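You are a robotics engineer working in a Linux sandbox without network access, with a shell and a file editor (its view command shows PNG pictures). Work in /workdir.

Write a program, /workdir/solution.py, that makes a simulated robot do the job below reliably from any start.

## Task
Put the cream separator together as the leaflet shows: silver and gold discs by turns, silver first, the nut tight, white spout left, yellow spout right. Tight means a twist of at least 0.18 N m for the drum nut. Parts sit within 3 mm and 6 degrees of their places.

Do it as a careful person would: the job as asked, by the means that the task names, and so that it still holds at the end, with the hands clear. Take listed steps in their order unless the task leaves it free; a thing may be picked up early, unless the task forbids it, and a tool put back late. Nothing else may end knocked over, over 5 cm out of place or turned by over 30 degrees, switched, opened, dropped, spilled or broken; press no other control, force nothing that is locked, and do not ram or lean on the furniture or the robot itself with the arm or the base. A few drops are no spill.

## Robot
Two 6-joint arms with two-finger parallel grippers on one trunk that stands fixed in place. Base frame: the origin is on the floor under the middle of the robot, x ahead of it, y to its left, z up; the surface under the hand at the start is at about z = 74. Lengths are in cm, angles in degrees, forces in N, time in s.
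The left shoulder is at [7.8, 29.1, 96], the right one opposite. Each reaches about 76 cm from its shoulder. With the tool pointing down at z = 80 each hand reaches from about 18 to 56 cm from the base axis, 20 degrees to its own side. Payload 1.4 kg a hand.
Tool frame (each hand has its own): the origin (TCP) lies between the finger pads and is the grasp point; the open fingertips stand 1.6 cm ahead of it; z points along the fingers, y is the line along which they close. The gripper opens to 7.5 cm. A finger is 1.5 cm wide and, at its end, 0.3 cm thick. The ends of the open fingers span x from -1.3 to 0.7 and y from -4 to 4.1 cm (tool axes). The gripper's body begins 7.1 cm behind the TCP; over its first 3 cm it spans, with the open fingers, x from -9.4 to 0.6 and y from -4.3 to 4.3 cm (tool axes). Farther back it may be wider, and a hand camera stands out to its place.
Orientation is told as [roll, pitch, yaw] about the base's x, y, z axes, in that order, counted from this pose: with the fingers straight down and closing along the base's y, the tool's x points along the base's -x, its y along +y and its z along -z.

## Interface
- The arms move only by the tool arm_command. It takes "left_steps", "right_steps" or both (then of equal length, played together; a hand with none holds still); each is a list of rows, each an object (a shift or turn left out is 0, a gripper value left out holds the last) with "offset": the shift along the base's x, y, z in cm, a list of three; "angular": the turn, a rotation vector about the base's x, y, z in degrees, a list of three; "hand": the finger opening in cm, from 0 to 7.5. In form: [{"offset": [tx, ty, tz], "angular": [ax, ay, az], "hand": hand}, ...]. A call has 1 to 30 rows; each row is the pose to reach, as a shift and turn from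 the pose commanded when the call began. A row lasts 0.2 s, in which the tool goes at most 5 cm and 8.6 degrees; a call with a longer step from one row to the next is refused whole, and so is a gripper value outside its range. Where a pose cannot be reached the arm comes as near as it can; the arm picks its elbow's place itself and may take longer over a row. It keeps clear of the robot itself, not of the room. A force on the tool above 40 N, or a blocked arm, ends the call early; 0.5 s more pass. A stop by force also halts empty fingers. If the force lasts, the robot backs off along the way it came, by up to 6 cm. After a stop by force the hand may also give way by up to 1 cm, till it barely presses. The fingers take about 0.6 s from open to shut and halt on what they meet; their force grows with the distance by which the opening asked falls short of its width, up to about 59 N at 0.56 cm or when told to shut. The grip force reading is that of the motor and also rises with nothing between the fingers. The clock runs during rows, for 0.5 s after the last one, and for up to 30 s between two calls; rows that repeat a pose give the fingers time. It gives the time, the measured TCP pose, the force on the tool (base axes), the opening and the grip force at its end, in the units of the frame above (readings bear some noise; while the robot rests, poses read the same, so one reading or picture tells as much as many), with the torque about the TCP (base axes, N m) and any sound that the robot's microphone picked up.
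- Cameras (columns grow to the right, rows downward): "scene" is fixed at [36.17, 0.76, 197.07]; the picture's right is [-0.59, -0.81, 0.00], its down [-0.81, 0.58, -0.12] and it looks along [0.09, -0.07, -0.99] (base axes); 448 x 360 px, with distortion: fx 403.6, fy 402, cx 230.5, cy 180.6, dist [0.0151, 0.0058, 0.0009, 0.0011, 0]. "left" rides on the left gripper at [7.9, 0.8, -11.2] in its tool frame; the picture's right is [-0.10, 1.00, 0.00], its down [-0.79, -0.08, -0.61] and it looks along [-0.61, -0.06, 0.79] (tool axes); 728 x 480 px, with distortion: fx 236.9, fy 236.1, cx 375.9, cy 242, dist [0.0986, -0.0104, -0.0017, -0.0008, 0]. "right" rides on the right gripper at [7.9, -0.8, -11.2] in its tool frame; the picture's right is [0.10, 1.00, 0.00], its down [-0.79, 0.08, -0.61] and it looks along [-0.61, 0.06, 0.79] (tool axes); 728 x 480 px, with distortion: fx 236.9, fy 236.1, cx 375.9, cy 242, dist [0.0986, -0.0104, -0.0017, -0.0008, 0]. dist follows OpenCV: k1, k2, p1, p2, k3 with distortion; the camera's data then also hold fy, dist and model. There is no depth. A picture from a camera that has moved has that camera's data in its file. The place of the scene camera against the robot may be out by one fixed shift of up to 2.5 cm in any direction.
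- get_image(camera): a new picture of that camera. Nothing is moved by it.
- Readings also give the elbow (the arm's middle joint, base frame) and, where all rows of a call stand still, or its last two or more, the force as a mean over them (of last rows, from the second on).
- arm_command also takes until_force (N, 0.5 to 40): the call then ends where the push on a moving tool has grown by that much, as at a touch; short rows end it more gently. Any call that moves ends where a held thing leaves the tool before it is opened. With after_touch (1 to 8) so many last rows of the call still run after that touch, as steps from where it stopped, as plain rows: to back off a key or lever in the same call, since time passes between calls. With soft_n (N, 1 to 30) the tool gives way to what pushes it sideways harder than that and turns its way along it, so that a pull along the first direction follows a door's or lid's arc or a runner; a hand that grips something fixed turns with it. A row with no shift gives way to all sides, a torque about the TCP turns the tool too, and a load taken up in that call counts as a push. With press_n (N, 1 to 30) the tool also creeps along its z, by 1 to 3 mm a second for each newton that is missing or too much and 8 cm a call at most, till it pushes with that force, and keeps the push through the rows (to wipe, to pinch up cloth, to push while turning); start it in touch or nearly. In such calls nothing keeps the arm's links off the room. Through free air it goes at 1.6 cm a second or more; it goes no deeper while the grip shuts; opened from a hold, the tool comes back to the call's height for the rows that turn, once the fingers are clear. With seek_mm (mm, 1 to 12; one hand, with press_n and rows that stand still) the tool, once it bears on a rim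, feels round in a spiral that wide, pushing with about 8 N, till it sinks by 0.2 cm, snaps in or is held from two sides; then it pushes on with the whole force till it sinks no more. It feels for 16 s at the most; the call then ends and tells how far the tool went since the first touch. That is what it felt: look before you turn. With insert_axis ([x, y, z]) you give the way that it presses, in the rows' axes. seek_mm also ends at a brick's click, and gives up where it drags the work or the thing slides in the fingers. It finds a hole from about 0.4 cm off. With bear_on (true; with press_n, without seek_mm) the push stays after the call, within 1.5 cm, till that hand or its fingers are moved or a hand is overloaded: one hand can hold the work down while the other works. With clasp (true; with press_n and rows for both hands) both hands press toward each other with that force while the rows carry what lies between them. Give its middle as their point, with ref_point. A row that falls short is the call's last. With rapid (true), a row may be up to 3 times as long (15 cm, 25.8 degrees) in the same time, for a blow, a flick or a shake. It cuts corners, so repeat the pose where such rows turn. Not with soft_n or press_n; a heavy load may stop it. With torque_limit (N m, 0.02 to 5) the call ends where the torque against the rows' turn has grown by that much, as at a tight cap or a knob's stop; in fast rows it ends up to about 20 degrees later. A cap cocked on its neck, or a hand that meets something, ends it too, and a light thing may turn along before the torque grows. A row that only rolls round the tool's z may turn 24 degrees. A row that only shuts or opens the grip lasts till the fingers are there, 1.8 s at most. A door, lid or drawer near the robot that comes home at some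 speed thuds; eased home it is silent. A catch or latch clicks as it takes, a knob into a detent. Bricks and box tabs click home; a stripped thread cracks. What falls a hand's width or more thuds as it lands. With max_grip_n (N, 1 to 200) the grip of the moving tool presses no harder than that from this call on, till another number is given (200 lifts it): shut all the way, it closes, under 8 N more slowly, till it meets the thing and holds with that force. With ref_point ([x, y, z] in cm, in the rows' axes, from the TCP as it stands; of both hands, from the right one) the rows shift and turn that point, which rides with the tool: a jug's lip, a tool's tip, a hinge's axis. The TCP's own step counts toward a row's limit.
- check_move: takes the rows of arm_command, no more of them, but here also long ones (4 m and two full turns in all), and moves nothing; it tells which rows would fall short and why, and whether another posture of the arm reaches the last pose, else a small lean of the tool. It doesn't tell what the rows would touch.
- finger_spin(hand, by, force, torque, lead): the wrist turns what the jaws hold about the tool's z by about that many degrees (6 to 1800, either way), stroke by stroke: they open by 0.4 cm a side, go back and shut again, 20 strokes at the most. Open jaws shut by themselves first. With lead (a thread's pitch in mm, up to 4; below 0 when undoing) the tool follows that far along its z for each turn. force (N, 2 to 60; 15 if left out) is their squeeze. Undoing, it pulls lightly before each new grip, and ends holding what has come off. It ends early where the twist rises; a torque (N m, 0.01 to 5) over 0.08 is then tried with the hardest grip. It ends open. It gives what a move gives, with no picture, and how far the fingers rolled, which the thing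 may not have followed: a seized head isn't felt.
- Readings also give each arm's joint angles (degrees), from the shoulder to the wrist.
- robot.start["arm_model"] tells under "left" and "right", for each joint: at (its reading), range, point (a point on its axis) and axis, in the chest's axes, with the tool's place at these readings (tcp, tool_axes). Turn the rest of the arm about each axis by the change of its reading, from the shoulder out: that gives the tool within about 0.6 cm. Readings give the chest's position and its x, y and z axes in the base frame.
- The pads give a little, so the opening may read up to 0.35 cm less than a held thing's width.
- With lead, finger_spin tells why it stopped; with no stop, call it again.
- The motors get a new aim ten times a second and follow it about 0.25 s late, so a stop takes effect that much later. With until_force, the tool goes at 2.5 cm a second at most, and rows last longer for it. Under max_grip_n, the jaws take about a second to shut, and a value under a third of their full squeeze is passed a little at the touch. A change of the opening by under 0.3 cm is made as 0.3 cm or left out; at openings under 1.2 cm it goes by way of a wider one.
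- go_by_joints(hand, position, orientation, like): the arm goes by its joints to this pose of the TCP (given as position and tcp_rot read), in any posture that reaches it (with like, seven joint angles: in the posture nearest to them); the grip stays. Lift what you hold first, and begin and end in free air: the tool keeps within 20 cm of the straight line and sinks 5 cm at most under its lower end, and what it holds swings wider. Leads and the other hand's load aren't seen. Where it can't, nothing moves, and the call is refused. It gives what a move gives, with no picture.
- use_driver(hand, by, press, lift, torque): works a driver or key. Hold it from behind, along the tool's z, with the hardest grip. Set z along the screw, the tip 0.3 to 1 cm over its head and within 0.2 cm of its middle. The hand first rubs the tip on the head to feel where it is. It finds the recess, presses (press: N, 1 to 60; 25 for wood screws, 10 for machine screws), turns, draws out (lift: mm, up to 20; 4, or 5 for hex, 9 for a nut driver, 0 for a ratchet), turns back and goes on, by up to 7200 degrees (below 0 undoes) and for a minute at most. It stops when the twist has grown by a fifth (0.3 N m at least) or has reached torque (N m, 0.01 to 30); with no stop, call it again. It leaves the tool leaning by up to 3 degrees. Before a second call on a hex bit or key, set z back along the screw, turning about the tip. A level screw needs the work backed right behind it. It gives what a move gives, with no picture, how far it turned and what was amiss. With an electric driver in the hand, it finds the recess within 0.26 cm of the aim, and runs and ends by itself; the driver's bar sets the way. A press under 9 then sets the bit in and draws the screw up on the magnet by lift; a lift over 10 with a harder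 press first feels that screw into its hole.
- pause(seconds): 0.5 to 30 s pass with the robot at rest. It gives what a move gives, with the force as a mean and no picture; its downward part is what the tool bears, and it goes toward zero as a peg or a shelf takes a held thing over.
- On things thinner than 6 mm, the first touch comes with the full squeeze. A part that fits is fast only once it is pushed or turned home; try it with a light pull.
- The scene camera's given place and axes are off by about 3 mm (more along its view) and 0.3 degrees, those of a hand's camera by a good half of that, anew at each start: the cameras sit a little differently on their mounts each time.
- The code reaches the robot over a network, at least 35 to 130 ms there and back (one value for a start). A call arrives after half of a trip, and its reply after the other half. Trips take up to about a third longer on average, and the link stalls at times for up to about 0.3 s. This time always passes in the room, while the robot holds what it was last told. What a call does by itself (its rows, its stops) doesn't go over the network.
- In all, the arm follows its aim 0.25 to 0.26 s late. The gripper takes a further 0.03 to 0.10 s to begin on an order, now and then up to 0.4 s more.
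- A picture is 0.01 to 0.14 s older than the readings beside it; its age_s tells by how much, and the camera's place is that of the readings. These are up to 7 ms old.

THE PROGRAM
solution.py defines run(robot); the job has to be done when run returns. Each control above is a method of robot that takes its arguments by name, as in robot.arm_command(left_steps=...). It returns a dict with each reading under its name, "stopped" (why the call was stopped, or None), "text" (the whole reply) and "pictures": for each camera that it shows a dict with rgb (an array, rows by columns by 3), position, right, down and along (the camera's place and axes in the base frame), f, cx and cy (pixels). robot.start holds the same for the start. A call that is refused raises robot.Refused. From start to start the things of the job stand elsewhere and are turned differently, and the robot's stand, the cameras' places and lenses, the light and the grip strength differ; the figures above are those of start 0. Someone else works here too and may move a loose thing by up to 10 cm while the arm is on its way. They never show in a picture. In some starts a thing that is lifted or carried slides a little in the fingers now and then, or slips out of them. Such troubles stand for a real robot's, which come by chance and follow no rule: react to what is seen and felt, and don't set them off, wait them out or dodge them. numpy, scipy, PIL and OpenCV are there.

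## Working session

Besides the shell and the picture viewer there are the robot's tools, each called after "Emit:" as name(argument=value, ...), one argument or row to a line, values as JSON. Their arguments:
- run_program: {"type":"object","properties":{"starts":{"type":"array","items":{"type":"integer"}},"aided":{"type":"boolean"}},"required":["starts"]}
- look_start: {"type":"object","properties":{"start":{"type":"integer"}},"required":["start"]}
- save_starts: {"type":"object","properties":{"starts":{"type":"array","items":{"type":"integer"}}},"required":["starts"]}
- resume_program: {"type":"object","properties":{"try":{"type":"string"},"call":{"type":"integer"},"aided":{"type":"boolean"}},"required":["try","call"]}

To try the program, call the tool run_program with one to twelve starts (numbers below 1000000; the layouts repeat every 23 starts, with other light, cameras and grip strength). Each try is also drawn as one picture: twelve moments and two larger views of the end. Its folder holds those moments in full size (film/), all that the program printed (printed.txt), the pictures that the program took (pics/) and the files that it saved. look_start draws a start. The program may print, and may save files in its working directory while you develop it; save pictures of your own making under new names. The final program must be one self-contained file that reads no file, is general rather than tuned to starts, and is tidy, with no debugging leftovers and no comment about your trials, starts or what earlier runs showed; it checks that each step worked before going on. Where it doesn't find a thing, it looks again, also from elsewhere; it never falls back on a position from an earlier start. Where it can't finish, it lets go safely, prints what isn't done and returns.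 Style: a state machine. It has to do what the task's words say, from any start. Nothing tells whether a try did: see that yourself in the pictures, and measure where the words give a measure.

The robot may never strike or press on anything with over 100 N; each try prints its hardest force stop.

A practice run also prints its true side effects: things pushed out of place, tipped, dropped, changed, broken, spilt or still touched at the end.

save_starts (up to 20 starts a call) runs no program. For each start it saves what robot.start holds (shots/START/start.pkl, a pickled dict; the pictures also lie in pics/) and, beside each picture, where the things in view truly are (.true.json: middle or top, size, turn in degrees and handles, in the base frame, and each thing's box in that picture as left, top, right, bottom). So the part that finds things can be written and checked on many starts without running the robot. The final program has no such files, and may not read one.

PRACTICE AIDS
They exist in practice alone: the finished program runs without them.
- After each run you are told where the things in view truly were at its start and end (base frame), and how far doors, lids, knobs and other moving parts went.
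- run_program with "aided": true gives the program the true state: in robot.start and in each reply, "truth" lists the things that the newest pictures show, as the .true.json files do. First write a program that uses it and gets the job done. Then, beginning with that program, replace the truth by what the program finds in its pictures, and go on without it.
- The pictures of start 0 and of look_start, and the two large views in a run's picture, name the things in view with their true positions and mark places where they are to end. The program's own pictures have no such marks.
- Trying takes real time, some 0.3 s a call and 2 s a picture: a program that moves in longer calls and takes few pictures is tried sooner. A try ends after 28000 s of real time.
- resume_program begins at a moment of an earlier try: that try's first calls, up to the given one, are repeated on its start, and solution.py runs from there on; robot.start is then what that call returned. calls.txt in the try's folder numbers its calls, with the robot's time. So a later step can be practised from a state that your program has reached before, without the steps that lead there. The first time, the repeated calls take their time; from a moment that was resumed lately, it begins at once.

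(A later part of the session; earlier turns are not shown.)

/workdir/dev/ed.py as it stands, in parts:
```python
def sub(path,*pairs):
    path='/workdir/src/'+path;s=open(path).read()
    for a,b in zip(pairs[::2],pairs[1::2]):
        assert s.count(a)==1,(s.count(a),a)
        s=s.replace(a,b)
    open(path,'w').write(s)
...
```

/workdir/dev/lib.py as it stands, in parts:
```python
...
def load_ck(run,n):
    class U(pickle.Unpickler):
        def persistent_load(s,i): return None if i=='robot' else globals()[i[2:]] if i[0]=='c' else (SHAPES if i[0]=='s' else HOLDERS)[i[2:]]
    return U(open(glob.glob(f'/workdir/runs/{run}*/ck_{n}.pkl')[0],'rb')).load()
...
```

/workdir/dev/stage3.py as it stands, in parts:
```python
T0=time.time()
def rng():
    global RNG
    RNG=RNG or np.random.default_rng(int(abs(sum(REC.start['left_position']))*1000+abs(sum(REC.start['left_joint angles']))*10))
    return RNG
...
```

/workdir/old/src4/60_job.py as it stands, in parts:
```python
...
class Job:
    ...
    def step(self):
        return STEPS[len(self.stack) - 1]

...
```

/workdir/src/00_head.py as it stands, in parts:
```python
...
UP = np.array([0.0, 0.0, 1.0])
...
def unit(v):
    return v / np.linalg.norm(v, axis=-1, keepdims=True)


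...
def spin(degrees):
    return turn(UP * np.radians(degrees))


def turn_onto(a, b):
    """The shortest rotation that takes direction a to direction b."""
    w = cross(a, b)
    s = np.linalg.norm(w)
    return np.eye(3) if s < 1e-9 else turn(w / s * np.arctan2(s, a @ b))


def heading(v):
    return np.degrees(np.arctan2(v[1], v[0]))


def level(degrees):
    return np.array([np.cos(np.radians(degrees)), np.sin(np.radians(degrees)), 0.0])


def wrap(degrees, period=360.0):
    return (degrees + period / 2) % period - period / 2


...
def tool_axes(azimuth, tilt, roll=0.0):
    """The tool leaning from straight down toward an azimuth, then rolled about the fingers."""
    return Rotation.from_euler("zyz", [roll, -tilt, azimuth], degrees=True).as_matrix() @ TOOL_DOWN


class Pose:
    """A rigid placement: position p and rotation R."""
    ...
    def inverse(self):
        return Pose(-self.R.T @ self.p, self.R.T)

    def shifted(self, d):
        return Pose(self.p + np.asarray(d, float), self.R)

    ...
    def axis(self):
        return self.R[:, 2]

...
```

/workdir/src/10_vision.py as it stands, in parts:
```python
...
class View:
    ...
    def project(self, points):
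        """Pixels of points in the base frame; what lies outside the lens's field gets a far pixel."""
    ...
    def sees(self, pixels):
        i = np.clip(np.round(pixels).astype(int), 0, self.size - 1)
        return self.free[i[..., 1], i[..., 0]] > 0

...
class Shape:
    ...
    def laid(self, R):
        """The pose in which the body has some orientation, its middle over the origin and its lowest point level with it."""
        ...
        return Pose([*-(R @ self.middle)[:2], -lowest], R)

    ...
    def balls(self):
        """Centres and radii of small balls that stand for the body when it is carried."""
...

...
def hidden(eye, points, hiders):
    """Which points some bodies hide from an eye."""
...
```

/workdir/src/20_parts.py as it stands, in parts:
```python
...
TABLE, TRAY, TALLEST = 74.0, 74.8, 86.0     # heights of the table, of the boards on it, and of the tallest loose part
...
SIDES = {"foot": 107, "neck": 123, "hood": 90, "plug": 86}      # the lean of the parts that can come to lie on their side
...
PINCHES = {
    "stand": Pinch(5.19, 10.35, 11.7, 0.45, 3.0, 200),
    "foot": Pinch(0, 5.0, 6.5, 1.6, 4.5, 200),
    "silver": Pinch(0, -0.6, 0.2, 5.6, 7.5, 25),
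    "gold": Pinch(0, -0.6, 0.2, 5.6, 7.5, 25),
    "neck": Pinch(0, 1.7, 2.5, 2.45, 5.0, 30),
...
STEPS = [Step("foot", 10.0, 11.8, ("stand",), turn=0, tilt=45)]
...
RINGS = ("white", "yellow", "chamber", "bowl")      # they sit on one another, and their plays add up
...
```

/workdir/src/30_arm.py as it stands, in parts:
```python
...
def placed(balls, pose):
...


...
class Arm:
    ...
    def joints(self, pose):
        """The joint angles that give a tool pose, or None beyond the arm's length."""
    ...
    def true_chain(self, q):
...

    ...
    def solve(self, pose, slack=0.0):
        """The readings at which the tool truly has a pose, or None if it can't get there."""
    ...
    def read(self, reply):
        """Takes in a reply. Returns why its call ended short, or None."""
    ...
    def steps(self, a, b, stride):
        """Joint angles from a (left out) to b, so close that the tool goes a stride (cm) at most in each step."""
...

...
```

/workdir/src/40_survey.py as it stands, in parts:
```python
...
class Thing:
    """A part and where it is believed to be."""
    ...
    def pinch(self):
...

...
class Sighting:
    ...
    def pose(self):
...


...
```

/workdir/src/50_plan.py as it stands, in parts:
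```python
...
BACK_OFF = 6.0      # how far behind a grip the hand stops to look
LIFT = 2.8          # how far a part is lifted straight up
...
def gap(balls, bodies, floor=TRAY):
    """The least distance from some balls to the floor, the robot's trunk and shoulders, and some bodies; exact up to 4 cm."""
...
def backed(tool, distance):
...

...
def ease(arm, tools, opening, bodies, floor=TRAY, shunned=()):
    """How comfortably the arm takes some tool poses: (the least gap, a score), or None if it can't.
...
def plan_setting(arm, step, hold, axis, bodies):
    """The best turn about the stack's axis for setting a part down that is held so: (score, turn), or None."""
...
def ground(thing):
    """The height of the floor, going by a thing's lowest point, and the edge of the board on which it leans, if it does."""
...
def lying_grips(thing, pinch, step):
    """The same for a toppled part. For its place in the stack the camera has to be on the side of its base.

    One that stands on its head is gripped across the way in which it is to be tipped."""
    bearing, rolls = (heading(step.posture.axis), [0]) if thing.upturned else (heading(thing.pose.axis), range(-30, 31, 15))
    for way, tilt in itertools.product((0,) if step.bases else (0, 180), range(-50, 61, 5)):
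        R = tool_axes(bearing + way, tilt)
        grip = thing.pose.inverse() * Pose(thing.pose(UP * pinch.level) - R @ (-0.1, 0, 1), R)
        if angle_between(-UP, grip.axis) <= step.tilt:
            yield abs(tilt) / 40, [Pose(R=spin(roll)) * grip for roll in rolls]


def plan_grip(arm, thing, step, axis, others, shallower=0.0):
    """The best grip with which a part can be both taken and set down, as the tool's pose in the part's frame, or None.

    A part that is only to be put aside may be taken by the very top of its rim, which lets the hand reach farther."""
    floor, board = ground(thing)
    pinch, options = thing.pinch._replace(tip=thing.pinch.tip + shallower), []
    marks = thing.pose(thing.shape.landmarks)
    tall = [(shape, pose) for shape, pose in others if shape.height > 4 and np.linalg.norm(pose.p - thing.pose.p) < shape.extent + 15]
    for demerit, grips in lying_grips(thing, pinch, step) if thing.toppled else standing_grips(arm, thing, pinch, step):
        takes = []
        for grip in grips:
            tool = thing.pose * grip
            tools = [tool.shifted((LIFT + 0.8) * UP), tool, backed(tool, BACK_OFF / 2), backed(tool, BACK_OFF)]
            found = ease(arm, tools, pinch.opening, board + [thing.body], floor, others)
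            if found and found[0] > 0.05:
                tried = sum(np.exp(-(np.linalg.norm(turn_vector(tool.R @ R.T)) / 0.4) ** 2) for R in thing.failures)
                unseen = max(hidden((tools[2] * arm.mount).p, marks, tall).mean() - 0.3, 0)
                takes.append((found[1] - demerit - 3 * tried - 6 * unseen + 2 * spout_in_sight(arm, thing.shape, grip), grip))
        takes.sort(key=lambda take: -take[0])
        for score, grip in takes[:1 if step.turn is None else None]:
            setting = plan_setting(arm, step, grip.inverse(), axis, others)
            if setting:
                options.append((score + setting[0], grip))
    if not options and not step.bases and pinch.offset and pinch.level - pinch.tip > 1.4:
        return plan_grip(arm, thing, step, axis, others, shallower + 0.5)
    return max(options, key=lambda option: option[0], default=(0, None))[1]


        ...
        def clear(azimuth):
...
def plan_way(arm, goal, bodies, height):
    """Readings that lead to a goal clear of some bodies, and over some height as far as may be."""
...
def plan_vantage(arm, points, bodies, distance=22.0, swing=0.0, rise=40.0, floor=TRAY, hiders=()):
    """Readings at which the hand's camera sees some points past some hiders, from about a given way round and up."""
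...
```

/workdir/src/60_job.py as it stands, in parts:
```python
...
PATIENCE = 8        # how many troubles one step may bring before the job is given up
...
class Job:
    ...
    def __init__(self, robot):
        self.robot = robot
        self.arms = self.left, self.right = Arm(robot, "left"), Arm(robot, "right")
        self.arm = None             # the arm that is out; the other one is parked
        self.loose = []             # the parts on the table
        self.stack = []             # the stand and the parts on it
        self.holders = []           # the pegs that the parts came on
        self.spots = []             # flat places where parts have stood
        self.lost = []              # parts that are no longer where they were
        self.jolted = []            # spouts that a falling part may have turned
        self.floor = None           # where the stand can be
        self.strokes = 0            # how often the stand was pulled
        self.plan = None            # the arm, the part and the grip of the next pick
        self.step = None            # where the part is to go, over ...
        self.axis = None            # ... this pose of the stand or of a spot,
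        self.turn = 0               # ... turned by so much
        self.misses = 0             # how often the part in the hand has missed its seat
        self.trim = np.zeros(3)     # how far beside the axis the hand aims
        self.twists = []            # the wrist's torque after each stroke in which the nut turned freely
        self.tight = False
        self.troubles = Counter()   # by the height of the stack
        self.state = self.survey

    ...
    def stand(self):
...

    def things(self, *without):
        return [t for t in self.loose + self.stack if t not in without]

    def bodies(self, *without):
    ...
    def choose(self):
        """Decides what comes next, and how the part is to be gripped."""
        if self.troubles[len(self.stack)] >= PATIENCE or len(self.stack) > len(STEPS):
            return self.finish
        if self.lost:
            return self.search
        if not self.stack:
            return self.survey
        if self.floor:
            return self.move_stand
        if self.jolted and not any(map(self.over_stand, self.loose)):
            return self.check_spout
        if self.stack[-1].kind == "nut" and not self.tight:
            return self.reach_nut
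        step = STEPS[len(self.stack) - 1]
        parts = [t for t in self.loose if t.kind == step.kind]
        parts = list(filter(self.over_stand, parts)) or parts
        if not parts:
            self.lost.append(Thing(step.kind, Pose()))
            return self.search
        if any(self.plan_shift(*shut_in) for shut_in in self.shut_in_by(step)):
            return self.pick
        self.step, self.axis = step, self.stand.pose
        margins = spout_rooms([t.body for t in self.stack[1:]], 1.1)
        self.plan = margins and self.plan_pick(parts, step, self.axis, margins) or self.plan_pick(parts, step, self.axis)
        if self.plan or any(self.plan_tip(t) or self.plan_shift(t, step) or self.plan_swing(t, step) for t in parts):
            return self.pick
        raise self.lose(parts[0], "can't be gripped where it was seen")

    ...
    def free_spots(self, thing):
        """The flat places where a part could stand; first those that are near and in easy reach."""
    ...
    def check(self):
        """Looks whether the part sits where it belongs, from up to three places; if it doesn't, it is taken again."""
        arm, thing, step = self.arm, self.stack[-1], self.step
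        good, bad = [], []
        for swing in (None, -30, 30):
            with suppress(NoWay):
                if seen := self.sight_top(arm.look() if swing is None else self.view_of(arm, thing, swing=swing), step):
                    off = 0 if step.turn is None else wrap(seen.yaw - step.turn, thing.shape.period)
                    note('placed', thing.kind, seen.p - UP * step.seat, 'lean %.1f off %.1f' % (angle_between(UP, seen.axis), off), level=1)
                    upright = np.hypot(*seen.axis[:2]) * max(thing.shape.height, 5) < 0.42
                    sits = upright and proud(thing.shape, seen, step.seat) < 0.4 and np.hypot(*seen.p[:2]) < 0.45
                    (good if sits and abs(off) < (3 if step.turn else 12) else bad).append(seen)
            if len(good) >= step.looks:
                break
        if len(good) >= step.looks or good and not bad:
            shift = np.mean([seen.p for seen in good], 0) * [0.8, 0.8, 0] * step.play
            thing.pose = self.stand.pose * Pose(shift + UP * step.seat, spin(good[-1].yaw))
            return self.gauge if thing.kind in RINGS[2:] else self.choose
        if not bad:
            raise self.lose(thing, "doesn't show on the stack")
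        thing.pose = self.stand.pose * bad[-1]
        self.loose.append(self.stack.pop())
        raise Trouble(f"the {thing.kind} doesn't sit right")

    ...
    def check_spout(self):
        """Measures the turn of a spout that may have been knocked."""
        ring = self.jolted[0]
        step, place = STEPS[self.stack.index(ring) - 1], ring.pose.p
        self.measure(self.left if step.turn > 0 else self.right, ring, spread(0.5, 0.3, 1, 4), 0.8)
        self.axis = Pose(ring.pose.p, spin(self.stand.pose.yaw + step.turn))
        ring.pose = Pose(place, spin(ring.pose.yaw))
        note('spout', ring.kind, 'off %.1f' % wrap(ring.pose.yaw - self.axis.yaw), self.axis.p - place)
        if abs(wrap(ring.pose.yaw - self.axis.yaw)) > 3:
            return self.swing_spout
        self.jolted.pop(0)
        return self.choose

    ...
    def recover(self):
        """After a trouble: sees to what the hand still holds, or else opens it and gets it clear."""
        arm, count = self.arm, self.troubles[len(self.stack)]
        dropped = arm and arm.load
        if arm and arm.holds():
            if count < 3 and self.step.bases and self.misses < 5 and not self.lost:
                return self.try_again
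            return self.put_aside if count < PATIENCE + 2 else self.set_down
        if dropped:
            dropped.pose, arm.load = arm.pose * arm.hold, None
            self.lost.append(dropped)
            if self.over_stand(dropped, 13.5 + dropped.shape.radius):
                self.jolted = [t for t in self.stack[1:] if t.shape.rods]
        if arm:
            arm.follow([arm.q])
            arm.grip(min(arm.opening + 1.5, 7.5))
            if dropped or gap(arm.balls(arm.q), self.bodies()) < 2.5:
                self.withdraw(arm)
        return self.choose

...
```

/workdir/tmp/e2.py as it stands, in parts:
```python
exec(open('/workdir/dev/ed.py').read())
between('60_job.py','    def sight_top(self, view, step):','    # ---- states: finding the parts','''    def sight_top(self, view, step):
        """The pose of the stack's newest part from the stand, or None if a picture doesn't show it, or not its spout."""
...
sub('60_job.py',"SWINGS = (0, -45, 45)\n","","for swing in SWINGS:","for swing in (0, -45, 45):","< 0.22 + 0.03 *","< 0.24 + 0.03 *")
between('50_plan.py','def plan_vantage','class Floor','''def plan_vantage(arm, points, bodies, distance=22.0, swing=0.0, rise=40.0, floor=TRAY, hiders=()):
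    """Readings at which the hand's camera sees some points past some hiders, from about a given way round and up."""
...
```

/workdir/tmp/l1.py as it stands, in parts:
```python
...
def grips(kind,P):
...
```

```bash
cd /workdir && export OMP_NUM_THREADS=1 OPENBLAS_NUM_THREADS=1 && cat > tmp/t30.py <<'E'
import sys;sys.path.insert(0,'/workdir/dev')
from lib import *
def case(name):
    if name=='206':
        job=load_ck('064_start206',367); job.jolted=[]
        job.loose=[t for t in job.loose if t.kind not in('silver','gold','neck')]
        for a in job.arms: a.load=None
        while len(job.stack)<12:
            s=STEPS[len(job.stack)-1]; job.stack.append(Thing(s.kind,job.stand.pose*Pose(UP*s.seat)))
        t=[x for x in job.loose if x.kind=='hood'][0]
        t.pose=Pose((64.08,1.35,77.32),turn_onto(UP,unit(np.array([-0.67,-0.74,0.01]))))
    else:
        job=load_ck('064_start208',{'208a':222,'208b':261}[name]); job.jolted=[]
        t=[x for x in job.loose+job.lost if x.kind=='foot'][0]
        job.lost=[]
        if t not in job.loose: job.loose.append(t)
        t.failures=[]
    job.troubles.clear();job.lost=[]
    return job,t
if __name__=='__main__':
  for name in sys.argv[1:]:
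    job,t=case(name)
    print(name,t.pose.p,t.pose.axis,'lowest',t.lowest,'stand',job.stand.pose.p)
    print([(x.kind,x.pose.p.round(1).tolist()) for x in job.loose])
    print('spots',[s.p.round(1).tolist() for s in job.free_spots(t)])
    floor,board=ground(t);others=job.bodies(t);pinch=t.pinch
    for arm in job.arms:
        for way in (0,180):
            for roll in range(-60,61,15):
                row=''
                for tilt in range(-50,81,5):
                    R=tool_axes(heading(t.pose.axis)+way,tilt)
                    grip=Pose(R=spin(roll))*(t.pose.inverse()*Pose(t.pose(UP*pinch.level)-R@(-0.1,0,1),R))
                    tool=t.pose*grip
                    tools=[tool.shifted((LIFT+0.8)*UP),tool,backed(tool,BACK_OFF/2),backed(tool,BACK_OFF)]
                    f=ease(arm,tools,pinch.opening,board+[t.body],floor,others)
                    if not f: row+='.'
                    elif f[0]>0.05: row+='#'
                    elif ease(arm,tools,pinch.opening,[],floor)[0]<0.05: row+='f'
                    elif ease(arm,tools,pinch.opening,[t.body],floor)[0]<0.05: row+='s'
                    else: row+='o'
                if set(row)!={'.'}: print(arm.hand[0],'%3d %3d'%(way,roll),row)
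E
timeout 300 python3 tmp/t30.py 206 208a 208b; grep -n "class Thing" -A48 src/40_survey.py; grep -n "def tool_axes" -A6 src/*.py
```

```text
206 [64.08  1.35 77.32] [-0.67 -0.74  0.01] lowest 74.03016506534891 stand [37.78 -8.91 74.32]
[('chamber', [64.2, -32.4, 74.7]), ('yellow', [50.4, -28.6, 74.9]), ('float', [39.9, -25.2, 75.0]), ('bowl', [69.1, -51.1, 74.8]), ('white', [38.4, -53.1, 75.1]), ('hood', [64.1, 1.4, 77.3]), ('nut', [34.6, 35.6, 74.7]), ('plug', [38.5, -35.3, 75.1])]
spots [[52.2, 14.3, 74.8], [42.7, 13.1, 74.9], [35.9, 25.8, 75.0], [52.1, -6.9, 74.1]]
l   0  30 .....sssssss...............
l   0  45 .ffffsssssssffff...........
l   0  60 fffffffffffffffff..........
l 180  30 .............sssssssss.....
l 180  45 .......sssssfffffffffffff..
l 180  60 .....ffffffffffffffffffff..
r 180 -60 ........................fff
r 180 -45 .......................ffff
r 180 -30 ......................fffff
r 180 -15 .....................offfff
r 180   0 ....................oofffff
r 180  15 ..................oooofffff
r 180  30 .................sssssfffff
r 180  45 ................fffffffffff
r 180  60 ................fffffffffff
208a [52.88 16.51 77.47] [ 0.45  0.86 -0.23] lowest 73.91997520258417 stand [36.72 -2.59 74.24]
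[('yellow', [50.5, -18.6, 74.8]), ('chamber', [72.6, -22.6, 74.4]), ('neck', [34.1, 36.9, 75.0]), ('gold', [43.8, 35.3, 76.1]), ('silver', [60.6, 24.7, 76.0]), ('silver', [43.7, 44.0, 76.1]), ('silver', [52.5, 35.3, 76.1]), ('float', [37.6, -14.9, 74.9]), ('gold', [52.4, 44.0, 76.1]), ('gold', [43.7, 52.7, 76.1]), ('silver', [60.5, 33.7, 76.0]), ('gold', [35.0, 52.7, 76.2]), ('silver', [52.4, 52.7, 76.1]), ('bowl', [66.2, -44.3, 74.7]), ('white', [35.0, -41.5, 75.0]), ('hood', [49.6, 24.7, 74.7]), ('nut', [36.6, 45.7, 74.8]), ('plug', [38.7, -25.1, 75.0]), ('foot', [52.9, 16.5, 77.5])]
spots [[39.1, 22.6, 74.8], [50.5, 0.5, 74.0]]
l   0 -60 ffffffffffffffffffff.......
l   0 -45 .ffffffffffffffffffff......
l   0 -30 ...fooooooooooooooooss.....
l   0 -15 ......oooooooooooooosfff...
l   0   0 ............oooooooosffff..
l 180 -60 ffffffffffffffffff.........
l 180 -45 fffffffffffffffff..........
l 180 -30 ffffsssssooooooo...........
l 180 -15 fffssssssooooooo...........
l 180   0 ffsssssssooo...............
r   0 -60 .....................ffffff
r   0 -45 ......................fffff
r   0 -30 .......................ffff
r   0 -15 ........................fff
r   0   0 .........................ff
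r   0  15 .........................ff
r   0  30 ..........................f
208b [55.57 17.05 77.43] [ 0.26  0.94 -0.22] lowest 73.87568388298774 stand [36.72 -2.59 74.24]
[('yellow', [50.5, -18.6, 74.8]), ('chamber', [72.6, -22.6, 74.4]), ('neck', [34.1, 36.9, 75.0]), ('gold', [43.8, 35.3, 76.1]), ('silver', [60.6, 24.7, 76.0]), ('silver', [43.7, 44.0, 76.1]), ('silver', [52.5, 35.3, 76.1]), ('float', [37.6, -14.9, 74.9]), ('gold', [52.4, 44.0, 76.1]), ('gold', [43.7, 52.7, 76.1]), ('silver', [60.5, 33.7, 76.0]), ('gold', [35.0, 52.7, 76.2]), ('silver', [52.4, 52.7, 76.1]), ('bowl', [66.2, -44.3, 74.7]), ('white', [35.0, -41.5, 75.0]), ('hood', [49.6, 24.7, 74.7]), ('nut', [36.6, 45.7, 74.8]), ('plug', [38.7, -25.1, 75.0]), ('foot', [55.6, 17.1, 77.4])]
spots [[39.1, 22.6, 74.8], [50.5, 0.5, 74.0]]
l   0 -60 fffffffffffffffff..........
l   0 -45 ffffffffffffffffff.........
l   0 -30 .fffooooooooooooooo........
l   0 -15 ....oooooooooooooooo.......
l 180 -60 ffffffffffffffffffffff.....
l 180 -45 ffffffffffffffffffff.......
l 180 -30 ffffsssssoooooooooo........
l 180 -15 .ffssssssoooooooooo........
9:class Thing:
10-    """A part and where it is believed to be."""
11-
12-    def __init__(self, kind, pose):
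13-        self.kind, self.shape, self.pose = kind, SHAPES[kind], pose
14-        self.home = Pose(pose.p) if pose.p.any() and pose.axis[2] > 0.998 else None     # where it stood upright at first
15-        self.sightings = []
16-        self.failures = []          # the tool's axes in the grips that came to nothing
17-
18-    @property
19-    def body(self):
20-        return self.shape, self.pose
21-
22-    @property
23-    def toppled(self):
24-        return self.pose.axis[2] < 0.6
25-
26-    @property
27-    def upturned(self):
28-        return self.pose.axis[2] < -0.8
29-
30-    @property
31-    def lowest(self):
32-        """The height of its lowest point."""
33-        return self.pose.p[2] - self.shape.laid(self.pose.R).p[2]
34-
35-    @property
36-    def lies_flat(self):
37-        """Whether it is a disc that is off its peg, so that the fingertips can't get under its rim."""
38-        return PINCHES[self.kind].tip < 0 and self.pose.p[2] < TRAY + 0.6
39-
40-    @property
41-    def pinch(self):
42-        if self.kind == "neck" and self.toppled:
43-            return PINCHES["gold"]._replace(width=2 * self.shape.radius)
44-        return PINCHES[self.kind]._replace(tip=0.25, level=0.35) if self.lies_flat else PINCHES[self.kind]
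45-
46-    def overlaps(self, shape, pose):
47-        """Whether another body would stand in the same place."""
48-        return np.linalg.norm((pose(shape.middle) - self.pose(self.shape.middle))[:2]) < 0.8 * (shape.radius + self.shape.radius)
49-
50-
51-class Sighting:
52-    """A part's pose as one picture shows it, kept in the camera's frame."""
53-
54-    def __init__(self, kind, fit):
55-        self.kind, self.view = kind, fit.view
56-        self.local = fit.view.pose.inverse() * fit.pose
57-        axes = np.kron(np.eye(2), fit.view.pose.R)
src/00_head.py:78:def tool_axes(azimuth, tilt, roll=0.0):
src/00_head.py-79-    """The tool leaning from straight down toward an azimuth, then rolled about the fingers."""
src/00_head.py-80-    return Rotation.from_euler("zyz", [roll, -tilt, azimuth], degrees=True).as_matrix() @ TOOL_DOWN
src/00_head.py-81-
src/00_head.py-82-
src/00_head.py-83-class Pose:
src/00_head.py-84-    """A rigid placement: position p and rotation R."""
```

View /workdir/runs/064_start208/film.png

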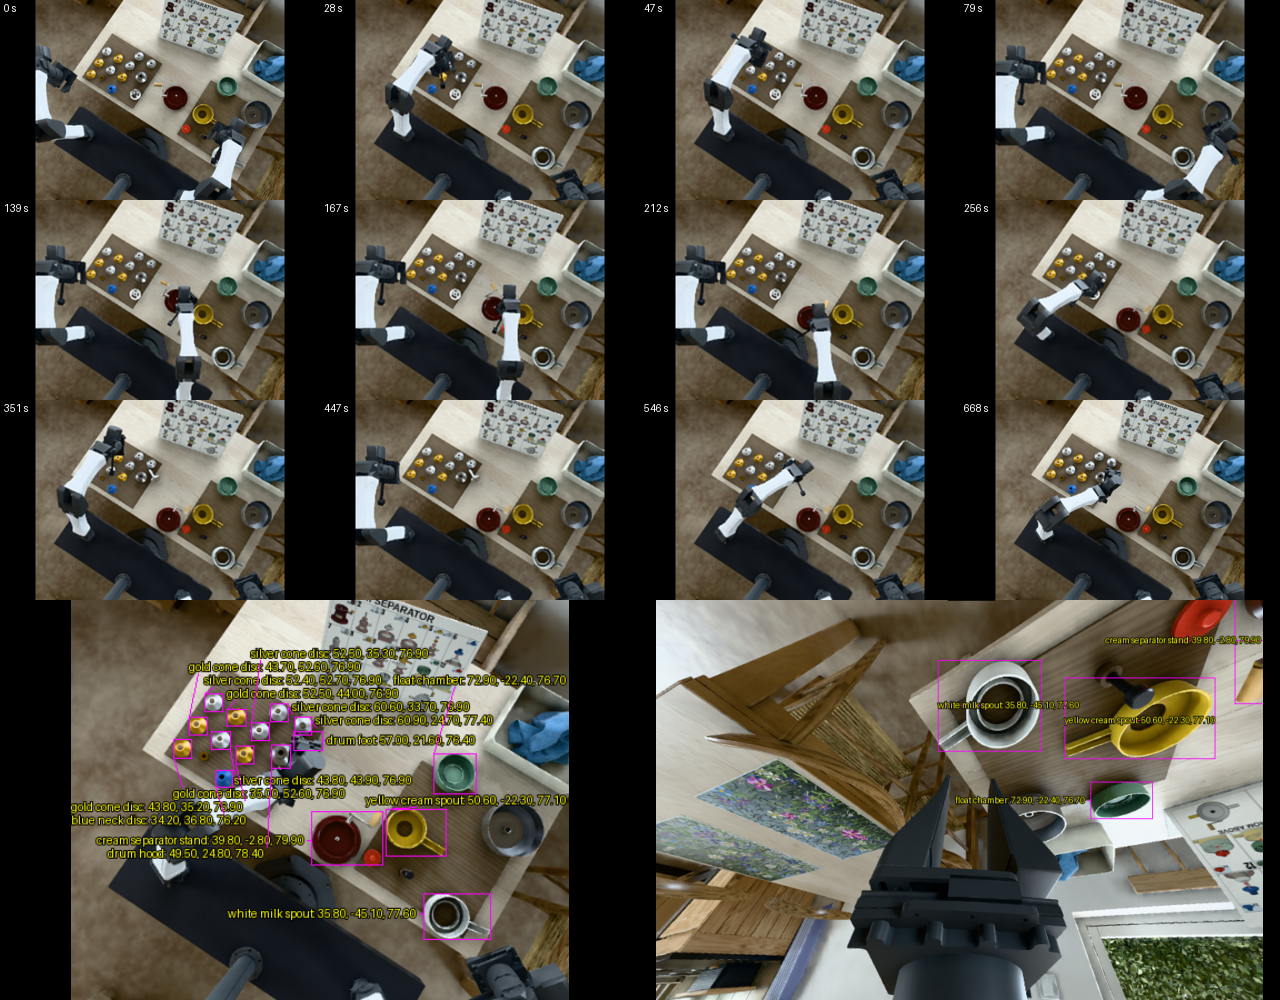

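```bash
cd /workdir && export OMP_NUM_THREADS=1 OPENBLAS_NUM_THREADS=1 && cp -r src old/src18a && cat dev/ed.py | head -20 && cat > tmp/e1.py <<'E'
import sys;sys.path.insert(0,'/workdir/dev')
from ed import *
E
cat > tmp/t31.py <<'E'
exec(open('/workdir/tmp/t30.py').read().split("if __name__")[0])
for name in sys.argv[1:]:
  job,t=case(name)
  floor,board=ground(t)
  for gone in ((),('hood',)) if t.kind=='foot' else ((),):
   others=job.bodies(t,*[x for x in job.loose if x.kind in gone])
   for opening,lev in ((4.5,6.5),(3.2,6.5),(3.2,5),(3.2,3.8)) if t.kind=='foot' else ((7.5,3.2),):
    print(name,gone,opening,lev)
    for arm in job.arms:
        for way in (0,180):
            for roll in range(-45,46,15):
                row=''
                for tilt in range(-50,61,5):
                    R=tool_axes(heading(t.pose.axis)+way,tilt)
                    grip=Pose(R=spin(roll))*(t.pose.inverse()*Pose(t.pose(UP*lev)-R@(-0.1,0,1),R))
                    tool=t.pose*grip
                    tools=[tool,backed(tool,BACK_OFF/2),backed(tool,BACK_OFF)]
                    f=arm.solve(tool.shifted((LIFT+0.8)*UP)) is not None and ease(arm,tools,opening,board+[t.body],floor,others)
                    row+='.' if not f else '#' if f[0]>0.05 else 'x'
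                if '#' in row: print('  ',arm.hand[0],'%3d %3d'%(way,roll),row)
E
timeout 300 python3 tmp/t31.py 206 208a 208b
```

```text
def sub(path,*pairs):
    path='/workdir/src/'+path;s=open(path).read()
    for a,b in zip(pairs[::2],pairs[1::2]):
        assert s.count(a)==1,(s.count(a),a)
        s=s.replace(a,b)
    open(path,'w').write(s)
def between(path,a,b,new):
    path='/workdir/src/'+path;s=open(path).read();i=s.index(a);j=s.index(b,i+1) if b else len(s)
    open(path,'w').write(s[:i]+new+s[j:])
206 () 7.5 3.2
   l   0  30 .....#######...........
   l   0  45 .xxxx#######xxxx.......
   l 180  30 .............#####xxxx.
   l 180  45 .......x####xxxxxxxxxxx
   r 180  30 .................#xxxxx
208a () 4.5 6.5
208a () 3.2 6.5
   l   0   0 ............#######xxxx
   l 180   0 xxxxxxxxxx##...........
208a () 3.2 5
   l   0   0 ............#####xxxxxx
208a () 3.2 3.8
   l   0   0 ...........####xxxxxxxx
208a ('hood',) 4.5 6.5
   l   0 -30 ...xxxxx############xx.
   l   0 -15 ......xx############xxx
   l   0   0 ............########xxx
   l 180 -30 xxxxxxxxx#######.......
   l 180 -15 xxxxxxxxx#######.......
   l 180   0 xxxxxxxxx###...........
208a ('hood',) 3.2 6.5
   l   0 -45 .xxxxxxxxx#########xx..
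   l   0 -30 ...xxxx############xxx.
   l   0 -15 ......xx###########xxxx
   l   0   0 ............#######xxxx
   l 180 -45 xxxxxxxxxx#######......
   l 180 -30 xxxxxxxxxx######.......
   l 180 -15 xxxxxxxxxx######.......
   l 180   0 xxxxxxxxxx##...........
208a ('hood',) 3.2 5
   l   0 -45 xxxxxxxx#########xxxx..
   l   0 -30 ..xxxx###########xxxxx.
   l   0 -15 .....x###########xxxxxx
   l   0   0 ............#####xxxxxx
   l 180 -45 xxxxxxxxxxxxx####......
   l 180 -30 xxxxxxxxxxxxx###.......
   l 180 -15 xxxxxxxxxxxxx###.......
208a ('hood',) 3.2 3.8
   l   0 -45 xxxxxxx########xxxxx...
   l   0 -30 ..xxx##########xxxxxx..
   l   0 -15 .....##########xxxxxxxx
   l   0   0 ...........####xxxxxxxx
   l 180 -45 xxxxxxxxxxxxxx###x.....
   l 180 -30 xxxxxxxxxxxxxx###......
   l 180 -15 xxxxxxxxxxxxxx##.......
208b () 4.5 6.5
208b () 3.2 6.5
   l   0 -15 ....xxxxxxxxxxxx##xx...
208b () 3.2 5
   l   0 -15 ...xxxxx#########xxx...
   l 180 -15 ..xxxxxxxxxxx######....
208b () 3.2 3.8
   l   0 -15 ...xxx#########xxxx....
   l 180 -15 ..xxxxxxxxxxxx####xx...
208b ('hood',) 4.5 6.5
   l   0 -15 ....xxxxxxxxxxxxxxx#...
208b ('hood',) 3.2 6.5
   l   0 -15 ....xxxxxxxxxxxx##xx...
208b ('hood',) 3.2 5
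   l   0 -45 xxxxxxxx#########......
   l   0 -30 xxxxxx###########xx....
   l   0 -15 ...xxxxx#########xxx...
   l 180 -45 xxxxxxxxxxxxx###xxxxx..
   l 180 -30 xxxxxxxxxxxxx######x...
   l 180 -15 ..xxxxxxxxxxx######....
208b ('hood',) 3.2 3.8
   l   0 -45 xxxxxxx########xx......
   l   0 -30 xxxxxx#########xxx.....
   l   0 -15 ...xxx#########xxxx....
   l 180 -45 xxxxxxxxxxxxxx##xxxxx..
   l 180 -30 xxxxxxxxxxxxxx#####x...
   l 180 -15 ..xxxxxxxxxxxx#####x...
```

```bash
cd /workdir && export OMP_NUM_THREADS=1 OPENBLAS_NUM_THREADS=1 && cat > tmp/e1.py <<'E'
import sys;sys.path.insert(0,'/workdir/dev')
from ed import *
sub('50_plan.py',
'''    One that stands on its head is gripped across the way in which it is to be tipped."""
    bearing, rolls = (heading(step.posture.axis), [0]) if thing.upturned else (heading(thing.pose.axis), range(-30, 31, 15))
''','''    One that stands on its head is gripped across the way in which it is to be tipped. The foot has room for two grips."""
    bearing, rolls = (heading(step.posture.axis), [0]) if thing.upturned else (heading(thing.pose.axis), range(-45, 46, 15))
    shifts = (0, -1.5) if thing.kind == "foot" else (0,)
''',
'''[Pose(R=spin(roll)) * grip for roll in rolls]''','''[Pose(shift * UP, spin(roll)) * grip for roll in rolls for shift in shifts]''',
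'''            found = ease(arm, tools, pinch.opening, board + [thing.body], floor, others)
            if found and found[0] > 0.05:
''','''            found = ease(arm, tools[1:] if thing.toppled else tools, pinch.opening, board + [thing.body], floor, others)
            if found and found[0] > 0.05 and arm.solve(tools[0]) is not None:
''')
sub('40_survey.py',
'''        if self.kind == "neck" and self.toppled:
            return PINCHES["gold"]._replace(width=2 * self.shape.radius)
        return PINCHES[self.kind]._replace(tip=0.25, level=0.35) if self.lies_flat else PINCHES[self.kind]
''','''        """How it is pinched as it lies. A toppled part may lie close to others, so the fingers open less."""
        pinch = PINCHES[self.kind]
        if self.kind == "neck" and self.toppled:
            return PINCHES["gold"]._replace(width=2 * self.shape.radius)
        if self.kind in ("foot", "plug") and self.toppled:
            return pinch._replace(opening=pinch.width + 1.7)
        return pinch._replace(tip=0.25, level=0.35) if self.lies_flat else pinch
''')
sub('60_job.py',
'''        self.jolted = []            # spouts that a falling part may have turned''','''        self.jolted = []            # spouts that may have been turned since they were set''',
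'''    def things(self, *without):''','''    @property
    def spouts(self):
        return [t for t in self.stack[1:] if t.shape.rods]

    def things(self, *without):''',
'''                self.jolted = [t for t in self.stack[1:] if t.shape.rods]''','''                self.jolted = self.spouts''',
'''        if self.troubles[len(self.stack)] >= PATIENCE or len(self.stack) > len(STEPS):
            return self.finish
''','''        if self.troubles[len(self.stack)] >= PATIENCE:
            return self.finish
        if len(self.stack) > len(STEPS):
            return self.check_spout if self.jolted else self.finish
''',
'''            return self.gauge if thing.kind in RINGS[2:] else self.choose''','''            if step is STEPS[-1]:
                self.jolted = self.spouts
            return self.gauge if thing.kind in RINGS[2:] else self.choose''',
'''        if abs(wrap(ring.pose.yaw - self.axis.yaw)) > 3:
            return self.swing_spout''','''        if abs(off := wrap(ring.pose.yaw - self.axis.yaw)) > 3:
            print(f"check_spout: the {ring.kind} spout is {off:.0f} degrees off")
            return self.swing_spout''')
E
python3 tmp/e1.py && cat > tmp/t32.py <<'E'
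exec(open('/workdir/tmp/t30.py').read().split("if __name__")[0])
for name in sys.argv[1:]:
    job,t=case(name);t0=time.time()
    for rnd in range(3):
        try: ok=job.choose()
        except Trouble as e: ok=None
        print(name,t.pose.p,t.pose.axis,bool(ok),'%.0f s'%(time.time()-t0),flush=True)
        if not ok: break
        arm,_,g=job.plan;st=job.step
        tool=t.pose*g;print('  ',arm.hand,'grip',g.p,'drop',st.drop,'spot',job.axis.p,'pick axis',tool.axis,'y',tool.R[:,1],np.degrees(arm.solve(tool)),'posture',st.posture.axis,'bases',st.bases)
        sc,tn=plan_setting(arm,st,g.inverse(),job.axis,job.bodies(t))
        P=job.axis*Pose(UP*st.seat,spin(tn))*st.posture;tool=P*g;print('  ',round(sc,1),tool.p,tool.axis,np.degrees(arm.solve(tool,2.5)),flush=True)
        if st.bases: break
        t.pose=P
E
(timeout 400 python3 tmp/t32.py 206 > tmp/o1.txt 2>&1 &  timeout 400 python3 tmp/t32.py 208a 208b > tmp/o2.txt 2>&1; wait); cat tmp/o1.txt tmp/o2.txt; grep -n "def solve" -A22 src/30_arm.py
```

```text
206 [64.08  1.35 77.32] [-0.67 -0.74  0.01] True 9 s
   left grip [0.2  0.92 3.56] drop 0.0 spot [52.21 14.33 74.76] pick axis [ 0.53 -0.13 -0.84] y [-0.65  0.58 -0.5 ] [27.32 67.8  51.   27.24 96.78 77.83] posture [-0.67 -0.74  0.01] bases ()
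   6.8 [52.4  14.76 78.89] [ 0.09 -0.54 -0.84] [ 8.12 57.27 67.9  42.01 57.82 -2.49]
206 [55.62 13.17 78.05] [-0.95  0.32  0.01] True 11 s
   left grip [0.37 0.41 4.04] drop 0.0 spot [52.21 14.33 74.76] pick axis [ 0.73 -0.25 -0.64] y [ 0.32  0.95 -0.  ] [ 18.89  35.86 121.16 -28.52  89.63   0.44] posture [0. 0. 1.] bases ()
   6.7 [51.92 13.86 78.79] [ 0.34  0.54 -0.77] [ 36.15  63.15  68.25  51.23 128.43 -84.17]
206 [52.21 14.33 74.76] [0. 0. 1.] True 12 s
   left grip [ 0.43 -0.23  3.46] drop 0 spot [37.78 -8.91 74.32] pick axis [ 0.47 -0.16 -0.87] y [0.32 0.95 0.  ] [18.81 41.12 98.53  8.94 89.43  0.52] posture [0. 0. 1.] bases ('stand', 'foot', 'neck')
   7.9 [37.45 -8.56 88.78] [ 0.34 -0.37 -0.87] [51.37 34.31 83.36 30.95 91.44  4.  ]
208a [52.88 16.51 77.47] [ 0.45  0.86 -0.23] True 6 s
   left grip [-0.56 -0.83  6.46] drop 0.0 spot [39.06 22.64 74.84] pick axis [-0.04 -0.08 -1.  ] y [ 0.89 -0.46  0.  ] [  12.21   62.4    57.02   61.34   86.14 -102.33] posture [ 0.45  0.86 -0.23] bases ()
   7.9 [37.31 23.03 77.89] [ 0.09 -0.02 -1.  ] [ 12.78  30.43 114.76  29.25  90.96   3.24]
208a [43.67 21.61 78.39] [-0.95  0.21 -0.23] True 9 s
   left grip [-0.05 -0.74  5.68] drop 0.0 spot [39.06 22.64 74.84] pick axis [ 0.64 -0.55 -0.54] y [ 0.3   0.82 -0.49] [ -6.82  28.56 153.9  -49.73  52.25   7.69] posture [0. 0. 1.] bases ()
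   5.7 [38.46 22.21 80.52] [ 0.65  0.47 -0.6 ] [  41.56   33.81  143.4   -14.33  142.25 -107.64]
208a [39.06 22.64 74.84] [0. 0. 1.] True 12 s
   left grip [-0.42 -0.32  6.69] drop 0 spot [36.72 -2.59 74.24] pick axis [ 0.25 -0.06 -0.97] y [0.22 0.98 0.  ] [ 12.78  20.06 120.47  23.77  90.97   3.24] posture [0. 0. 1.] bases ('stand',)
   7.9 [36.41 -2.18 90.92] [ 0.15 -0.21 -0.97] [46.87 34.54 74.83 54.94 89.24 -3.23]
208b [55.57 17.05 77.43] [ 0.26  0.94 -0.22] True 5 s
   left grip [-0.73  0.67  5.14] drop 0.0 spot [39.06 22.64 74.84] pick axis [ 0.18 -0.31 -0.93] y [ 0.95 -0.2   0.25] [  8.48  51.45  79.08  35.1   74.62 -90.52] posture [ 0.26  0.94 -0.22] bases ()
   7.5 [38.52 22.49 78.18] [ 0.3   0.2  -0.93] [ 20.63  27.07 121.07  18.32 107.86  10.59]
208b [43.68 21.61 78.39] [-0.95  0.21 -0.22] True 8 s
   left grip [-0.79 -0.03  5.62] drop 0.0 spot [39.06 22.64 74.84] pick axis [ 0.57 -0.56 -0.6 ] y [ 0.3   0.82 -0.49] [ -6.39  25.75 149.54 -36.44  52.39   4.25] posture [0. 0. 1.] bases ()
   3.9 [38.47 22.1  80.45] [ 0.63  0.57 -0.53] [ 43.3   39.11 135.54  -2.28 148.53 -95.28]
208b [39.06 22.64 74.84] [0. 0. 1.] True 10 s
   left grip [-0.32  0.42  6.69] drop 0 spot [36.72 -2.59 74.24] pick axis [ 0.25 -0.06 -0.97] y [0.22 0.98 0.  ] [ 12.78  20.06 120.47  23.77  90.97   3.24] posture [0. 0. 1.] bases ('stand',)
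   7.9 [36.41 -2.18 90.92] [ 0.15 -0.21 -0.97] [46.87 34.54 74.83 54.94 89.24 -3.23]
120:    def solve(self, pose, slack=0.0):
121-        """The readings at which the tool truly has a pose, or None if it can't get there."""
122-        true = q = self.joints(pose)
123-        for _ in range(8):
124-            if true is None or self.room(q) < -20:
125-                return None
126-            q, last = true - self.errors(np.clip(q, *(self.limits + [-0.05, 0.05]).T)), q
127-            if abs(q - last).max() < 0.002:
128-                break
129-        return q if self.room(q) > -slack else None
130-
131-    def room(self, q):
132-        """Degrees to the nearest joint limit."""
133-        return np.degrees(min((q - self.limits[:, 0]).min(), (self.limits[:, 1] - q).min()))
134-
135-    def outward(self, point):
136-        return heading(np.asarray(point) - self.points[0])
137-
138-    def balls(self, q, opening=None, loaded=True):
139-        """Centres and radii of balls that cover the fingers, the hand, the wrist, the forearm and the load."""
140-        tool, points, axes = self.true_chain(q)
141-        x, z, r = FINGER_BALLS.T
142-        half = (self.opening if opening is None else opening) / 2
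```

```bash
cd /workdir && export OMP_NUM_THREADS=1 OPENBLAS_NUM_THREADS=1 && cat > tmp/t33.py <<'E'
exec(open('/workdir/tmp/t30.py').read().split("if __name__")[0])
import signal
def alarm(*a): raise TimeoutError
signal.signal(signal.SIGALRM,alarm)
name=sys.argv[1];rng=np.random.default_rng(int(sys.argv[2]));T0=time.time()
while time.time()-T0<float(sys.argv[3]):
    job,t=case(name)
    lean=SIDES[t.kind];h=rng.uniform(0,360)
    R=turn_onto(UP,np.sin(np.radians(lean))*level(h)+np.cos(np.radians(lean))*UP)
    P=Pose([rng.uniform(32,64),rng.uniform(-8,30),TRAY-0.4])*t.shape.laid(R)
    if gap(placed(t.shape.balls,P),job.bodies(t),0)<0.1: continue
    t.pose=P;t0=time.time();out=''
    signal.alarm(45)
    try:
        for rnd in range(4):
            try: ok=job.choose()
            except Trouble as e: out+=' FAIL';break
            arm,tt,g=job.plan;st=job.step
            if st.bases: out+=' ok';break
            sc,tn=plan_setting(arm,st,g.inverse(),job.axis,job.bodies(tt))
            tt.pose=job.axis*Pose(UP*st.seat,spin(tn))*st.posture;out+=' '+arm.hand[0]+('^' if tt.pose.axis[2]>.9 else '~')
    except TimeoutError: out+=' SLOW'
    signal.alarm(0)
    print(t.kind,P.p.round(1),'head %.0f'%h,out,'%.0f s'%(time.time()-t0),flush=True)
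E
cat > tmp/t34.py <<'E'
import sys;sys.path.insert(0,'/workdir/dev')
from lib import *
for run in sorted(glob.glob('/workdir/runs/064_*')):
    cks=sorted(int(f.split('_')[-1][:-4]) for f in glob.glob(run+'/ck_*.pkl'))
    if not cks: continue
    job=load_ck(os.path.basename(run),cks[-1]);job.loose=[];job.lost=[]
    job.stack=job.stack[:1]+[Thing(s.kind,job.stand.pose*Pose(UP*s.seat,spin(s.turn or 0))) for s in STEPS]
    out=''
    for ring,arm in zip(job.spouts,job.arms):
        arm.load=None;arm.opening=3.6
        arm.q=arm.joints(Pose((28,44*arm.side,103),tool_axes(32*arm.side,10)))
        for swing in(-35,35):
            try:
                q=plan_vantage(arm,ring.pose(ring.shape.landmarks),job.bodies(),13+1.3*ring.shape.extent,swing=swing,rise=35)
                way=plan_way(arm,q,job.bodies(),0);g=min(gap(arm.balls(x),job.bodies()) for a,b in zip([arm.q]+way,way) for x in arm.steps(a,b,2.0));arm.q=q
                cam=arm.true_chain(q)[0]*arm.mount
                pts=ring.pose(np.vstack([np.linspace(a,b,8) for a,b,_ in ring.shape.lines[:4]]))
                vis=arm.lens.sees(arm.lens.project(cam.inverse()(pts)))&~hidden(cam.p,pts,job.bodies())
                out+='  %s %.2f z%.0f g%.1f'%(ring.kind[0],vis.mean(),cam.p[2],g)
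            except NoWay as e: out+='  NOWAY'
    print(run[-3:],job.stand.pose.p[:2],out,flush=True)
E
( (timeout 100 python3 tmp/t34.py; timeout 260 python3 tmp/t33.py 206 1 180) > tmp/o1.txt 2>&1 &  timeout 330 python3 tmp/t33.py 208a 2 240 > tmp/o2.txt 2>&1; wait); cat tmp/o1.txt tmp/o2.txt
```

```text
199 [37.05 -8.71]   w 1.00 z103 g8.0  w 1.00 z103 g2.6  y 0.94 z107 g2.7  y 1.00 z107 g3.0
200 [33.88 -6.32]   w 1.00 z103 g8.1  w 1.00 z103 g2.6  y 1.00 z108 g3.1  y 1.00 z108 g2.8
201 [34.9  -9.93]   w 1.00 z103 g8.2  w 1.00 z103 g2.8  y 0.94 z108 g3.6  y 1.00 z108 g2.9
202 [35.15 -6.28]   w 1.00 z103 g8.0  w 1.00 z103 g2.6  y 0.94 z108 g2.9  y 1.00 z108 g2.6
203 [34.25 -3.9 ]   w 1.00 z103 g8.6  w 1.00 z103 g2.9  y 1.00 z107 g3.0  y 1.00 z107 g3.0
204 [34.98 -7.08]   w 1.00 z103 g7.9  w 1.00 z103 g3.5  y 0.94 z108 g2.9  y 1.00 z108 g3.0
205 [37.37 -8.2 ]   w 1.00 z103 g8.0  w 1.00 z103 g2.7  y 0.94 z108 g2.6  y 1.00 z108 g2.9
206 [37.78 -8.91]   w 1.00 z103 g8.0  w 1.00 z103 g2.7  y 0.94 z108 g2.7  y 1.00 z108 g3.1
207 [37.11 -8.09]   w 1.00 z103 g8.2  w 1.00 z103 g2.8  y 0.94 z108 g2.6  y 1.00 z108 g2.9
208 [36.72 -2.59]   w 1.00 z103 g7.8  w 1.00 z103 g3.3  y 1.00 z108 g3.1  y 1.00 z108 g3.1
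209 [37.37 -6.43]   w 1.00 z103 g8.0  w 1.00 z103 g2.6  y 0.94 z108 g2.7  y 1.00 z108 g2.7
210 [35.84 -8.25]   w 1.00 z103 g8.0  w 1.00 z103 g2.5  y 0.94 z107 g2.9  y 1.00 z107 g2.8
hood [66.  -2.3 77.7] head 184  l^ ok 5 s
hood [38.6  9.2 77.7] head 342  l~ ok 11 s
hood [43.4 16.1 77.7] head 298  r^ ok 4 s
hood [52.6 11.8 77.7] head 10  l~ l^ ok 12 s
hood [59.   0.4 77.7] head 119  l^ ok 3 s
hood [39.7  6.3 77.7] head 163  r^ ok 4 s
hood [39.4 17.1 77.7] head 73  l^ ok 4 s
hood [51.7 13.4 77.7] head 346  l~ l^ ok 12 s
hood [37.7 25.3 77.7] head 100  ok 0 s
hood [39.3 16.1 77.7] head 186  l~ l^ ok 11 s
hood [51.  30.4 77.7] head 280  l~ l^ ok 11 s
hood [45.4  8.6 77.7] head 14  r~ l^ ok 12 s
hood [43.3 25.9 77.7] head 213  l^ ok 3 s
hood [51.9 20.8 77.7] head 183  l^ ok 3 s
hood [56.1 15.1 77.7] head 53  l~ l^ ok 10 s
hood [37.3 26.  77.7] head 283  l^ ok 3 s
hood [33.3 21.1 77.7] head 69  l^ ok 3 s
hood [57.7 12.7 77.7] head 310  l~ ok 9 s
hood [32.8 13.  77.7] head 99  l^ ok 4 s
hood [59.4  6.2 77.7] head 259  l~ l^ ok 10 s
hood [51.7 19.1 77.7] head 77  l~ l^ ok 11 s
hood [33.3 11.1 77.7] head 347  l~ l^ ok 14 s
hood [42.7 16.6 77.7] head 322  l~ ok 11 s
hood [58.7 20.3 77.7] head 298  l~ l^ ok 13 s
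foot [41.9 18.3 78. ] head 94  l^ ok 6 s
foot [47.3 17.2 78. ] head 33  FAIL 23 s
foot [52.5  1.6 78. ] head 237  r~ l^ ok 10 s
foot [57.6  6.2 78. ] head 156  l^ ok 2 s
foot [66.1 21.4 78. ] head 228  l^ ok 6 s
foot [63.5  5.7 78. ] head 115  l~ l^ ok 8 s
foot [58.9 13.4 78. ] head 73  l~ l^ ok 10 s
foot [49.9 11.2 78. ] head 306  l~ l^ ok 15 s
foot [64.8 13.6 78. ] head 158  l^ ok 6 s
foot [51.2 -3.7 78. ] head 122  l^ ok 3 s
foot [29.5 15.9 78. ] head 36  l~ l^ ok 17 s
foot [66.6 11.4 78. ] head 139  l~ l^ ok 11 s
foot [44.6  4.1 78. ] head 276  FAIL 33 s
foot [35.6 10.9 78. ] head 62  l~ l^ ok 11 s
foot [29.1 20.6 78. ] head 41  l~ l^ ok 16 s
foot [42.7  7.9 78. ] head 36  l~ l^ ok 11 s
foot [50.4 20.1 78. ] head 270  l~ l^ ok 12 s
foot [67.5  0.8 78. ] head 182  l^ ok 2 s
foot [51.5 -2.1 78. ] head 248  FAIL 28 s
foot [44.6 29.6 78. ] head 221  l^ ok 6 s
foot [60.9 -3.8 78. ] head 203  r~ l^ ok 9 s
```

```bash
cd /workdir && export OMP_NUM_THREADS=1 OPENBLAS_NUM_THREADS=1 && cat > tmp/t35.py <<'E'
exec(open('/workdir/tmp/t30.py').read().split("if __name__")[0])
for p,h in (((47.3,17.2,78.),33),((44.6,4.1,78.),276),((51.5,-2.1,78.),248)):
   job,t=case('208a');lean=SIDES['foot']
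   t.pose=Pose(p,turn_onto(UP,np.sin(np.radians(lean))*level(h)+np.cos(np.radians(lean))*UP))
   floor,board=ground(t);others=job.bodies(t)
   print(p,h,'spots',[s.p.round(1).tolist() for s in job.free_spots(t)])
   for opening,lev in ((3.3,6.5),(3.3,5),(3.3,3.5),(3.3,8)):
    for arm in job.arms:
        for way in (0,180):
            for roll in range(-45,46,15):
                row=''
                for tilt in range(-50,61,5):
                    R=tool_axes(heading(t.pose.axis)+way,tilt)
                    grip=Pose(R=spin(roll))*(t.pose.inverse()*Pose(t.pose(UP*lev)-R@(-0.1,0,1),R))
                    tool=t.pose*grip
                    tools=[tool,backed(tool,BACK_OFF/2),backed(tool,BACK_OFF)]
                    f=arm.solve(tool.shifted((LIFT+0.8)*UP)) is not None and ease(arm,tools,opening,board+[t.body],floor,others)
                    row+='.' if not f else '#' if f[0]>0.05 else 'x'
                if '#' in row: print('  ',lev,arm.hand[0],'%3d %3d'%(way,roll),row)
E
timeout 200 python3 tmp/t35.py
```

```text
(47.3, 17.2, 78.0) 33 spots [[39.1, 22.6, 74.8], [50.5, 0.5, 74.0]]
(44.6, 4.1, 78.0) 276 spots [[39.1, 22.6, 74.8], [50.5, 0.5, 74.0]]
(51.5, -2.1, 78.0) 248 spots [[50.5, 0.5, 74.0], [39.1, 22.6, 74.8]]
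```

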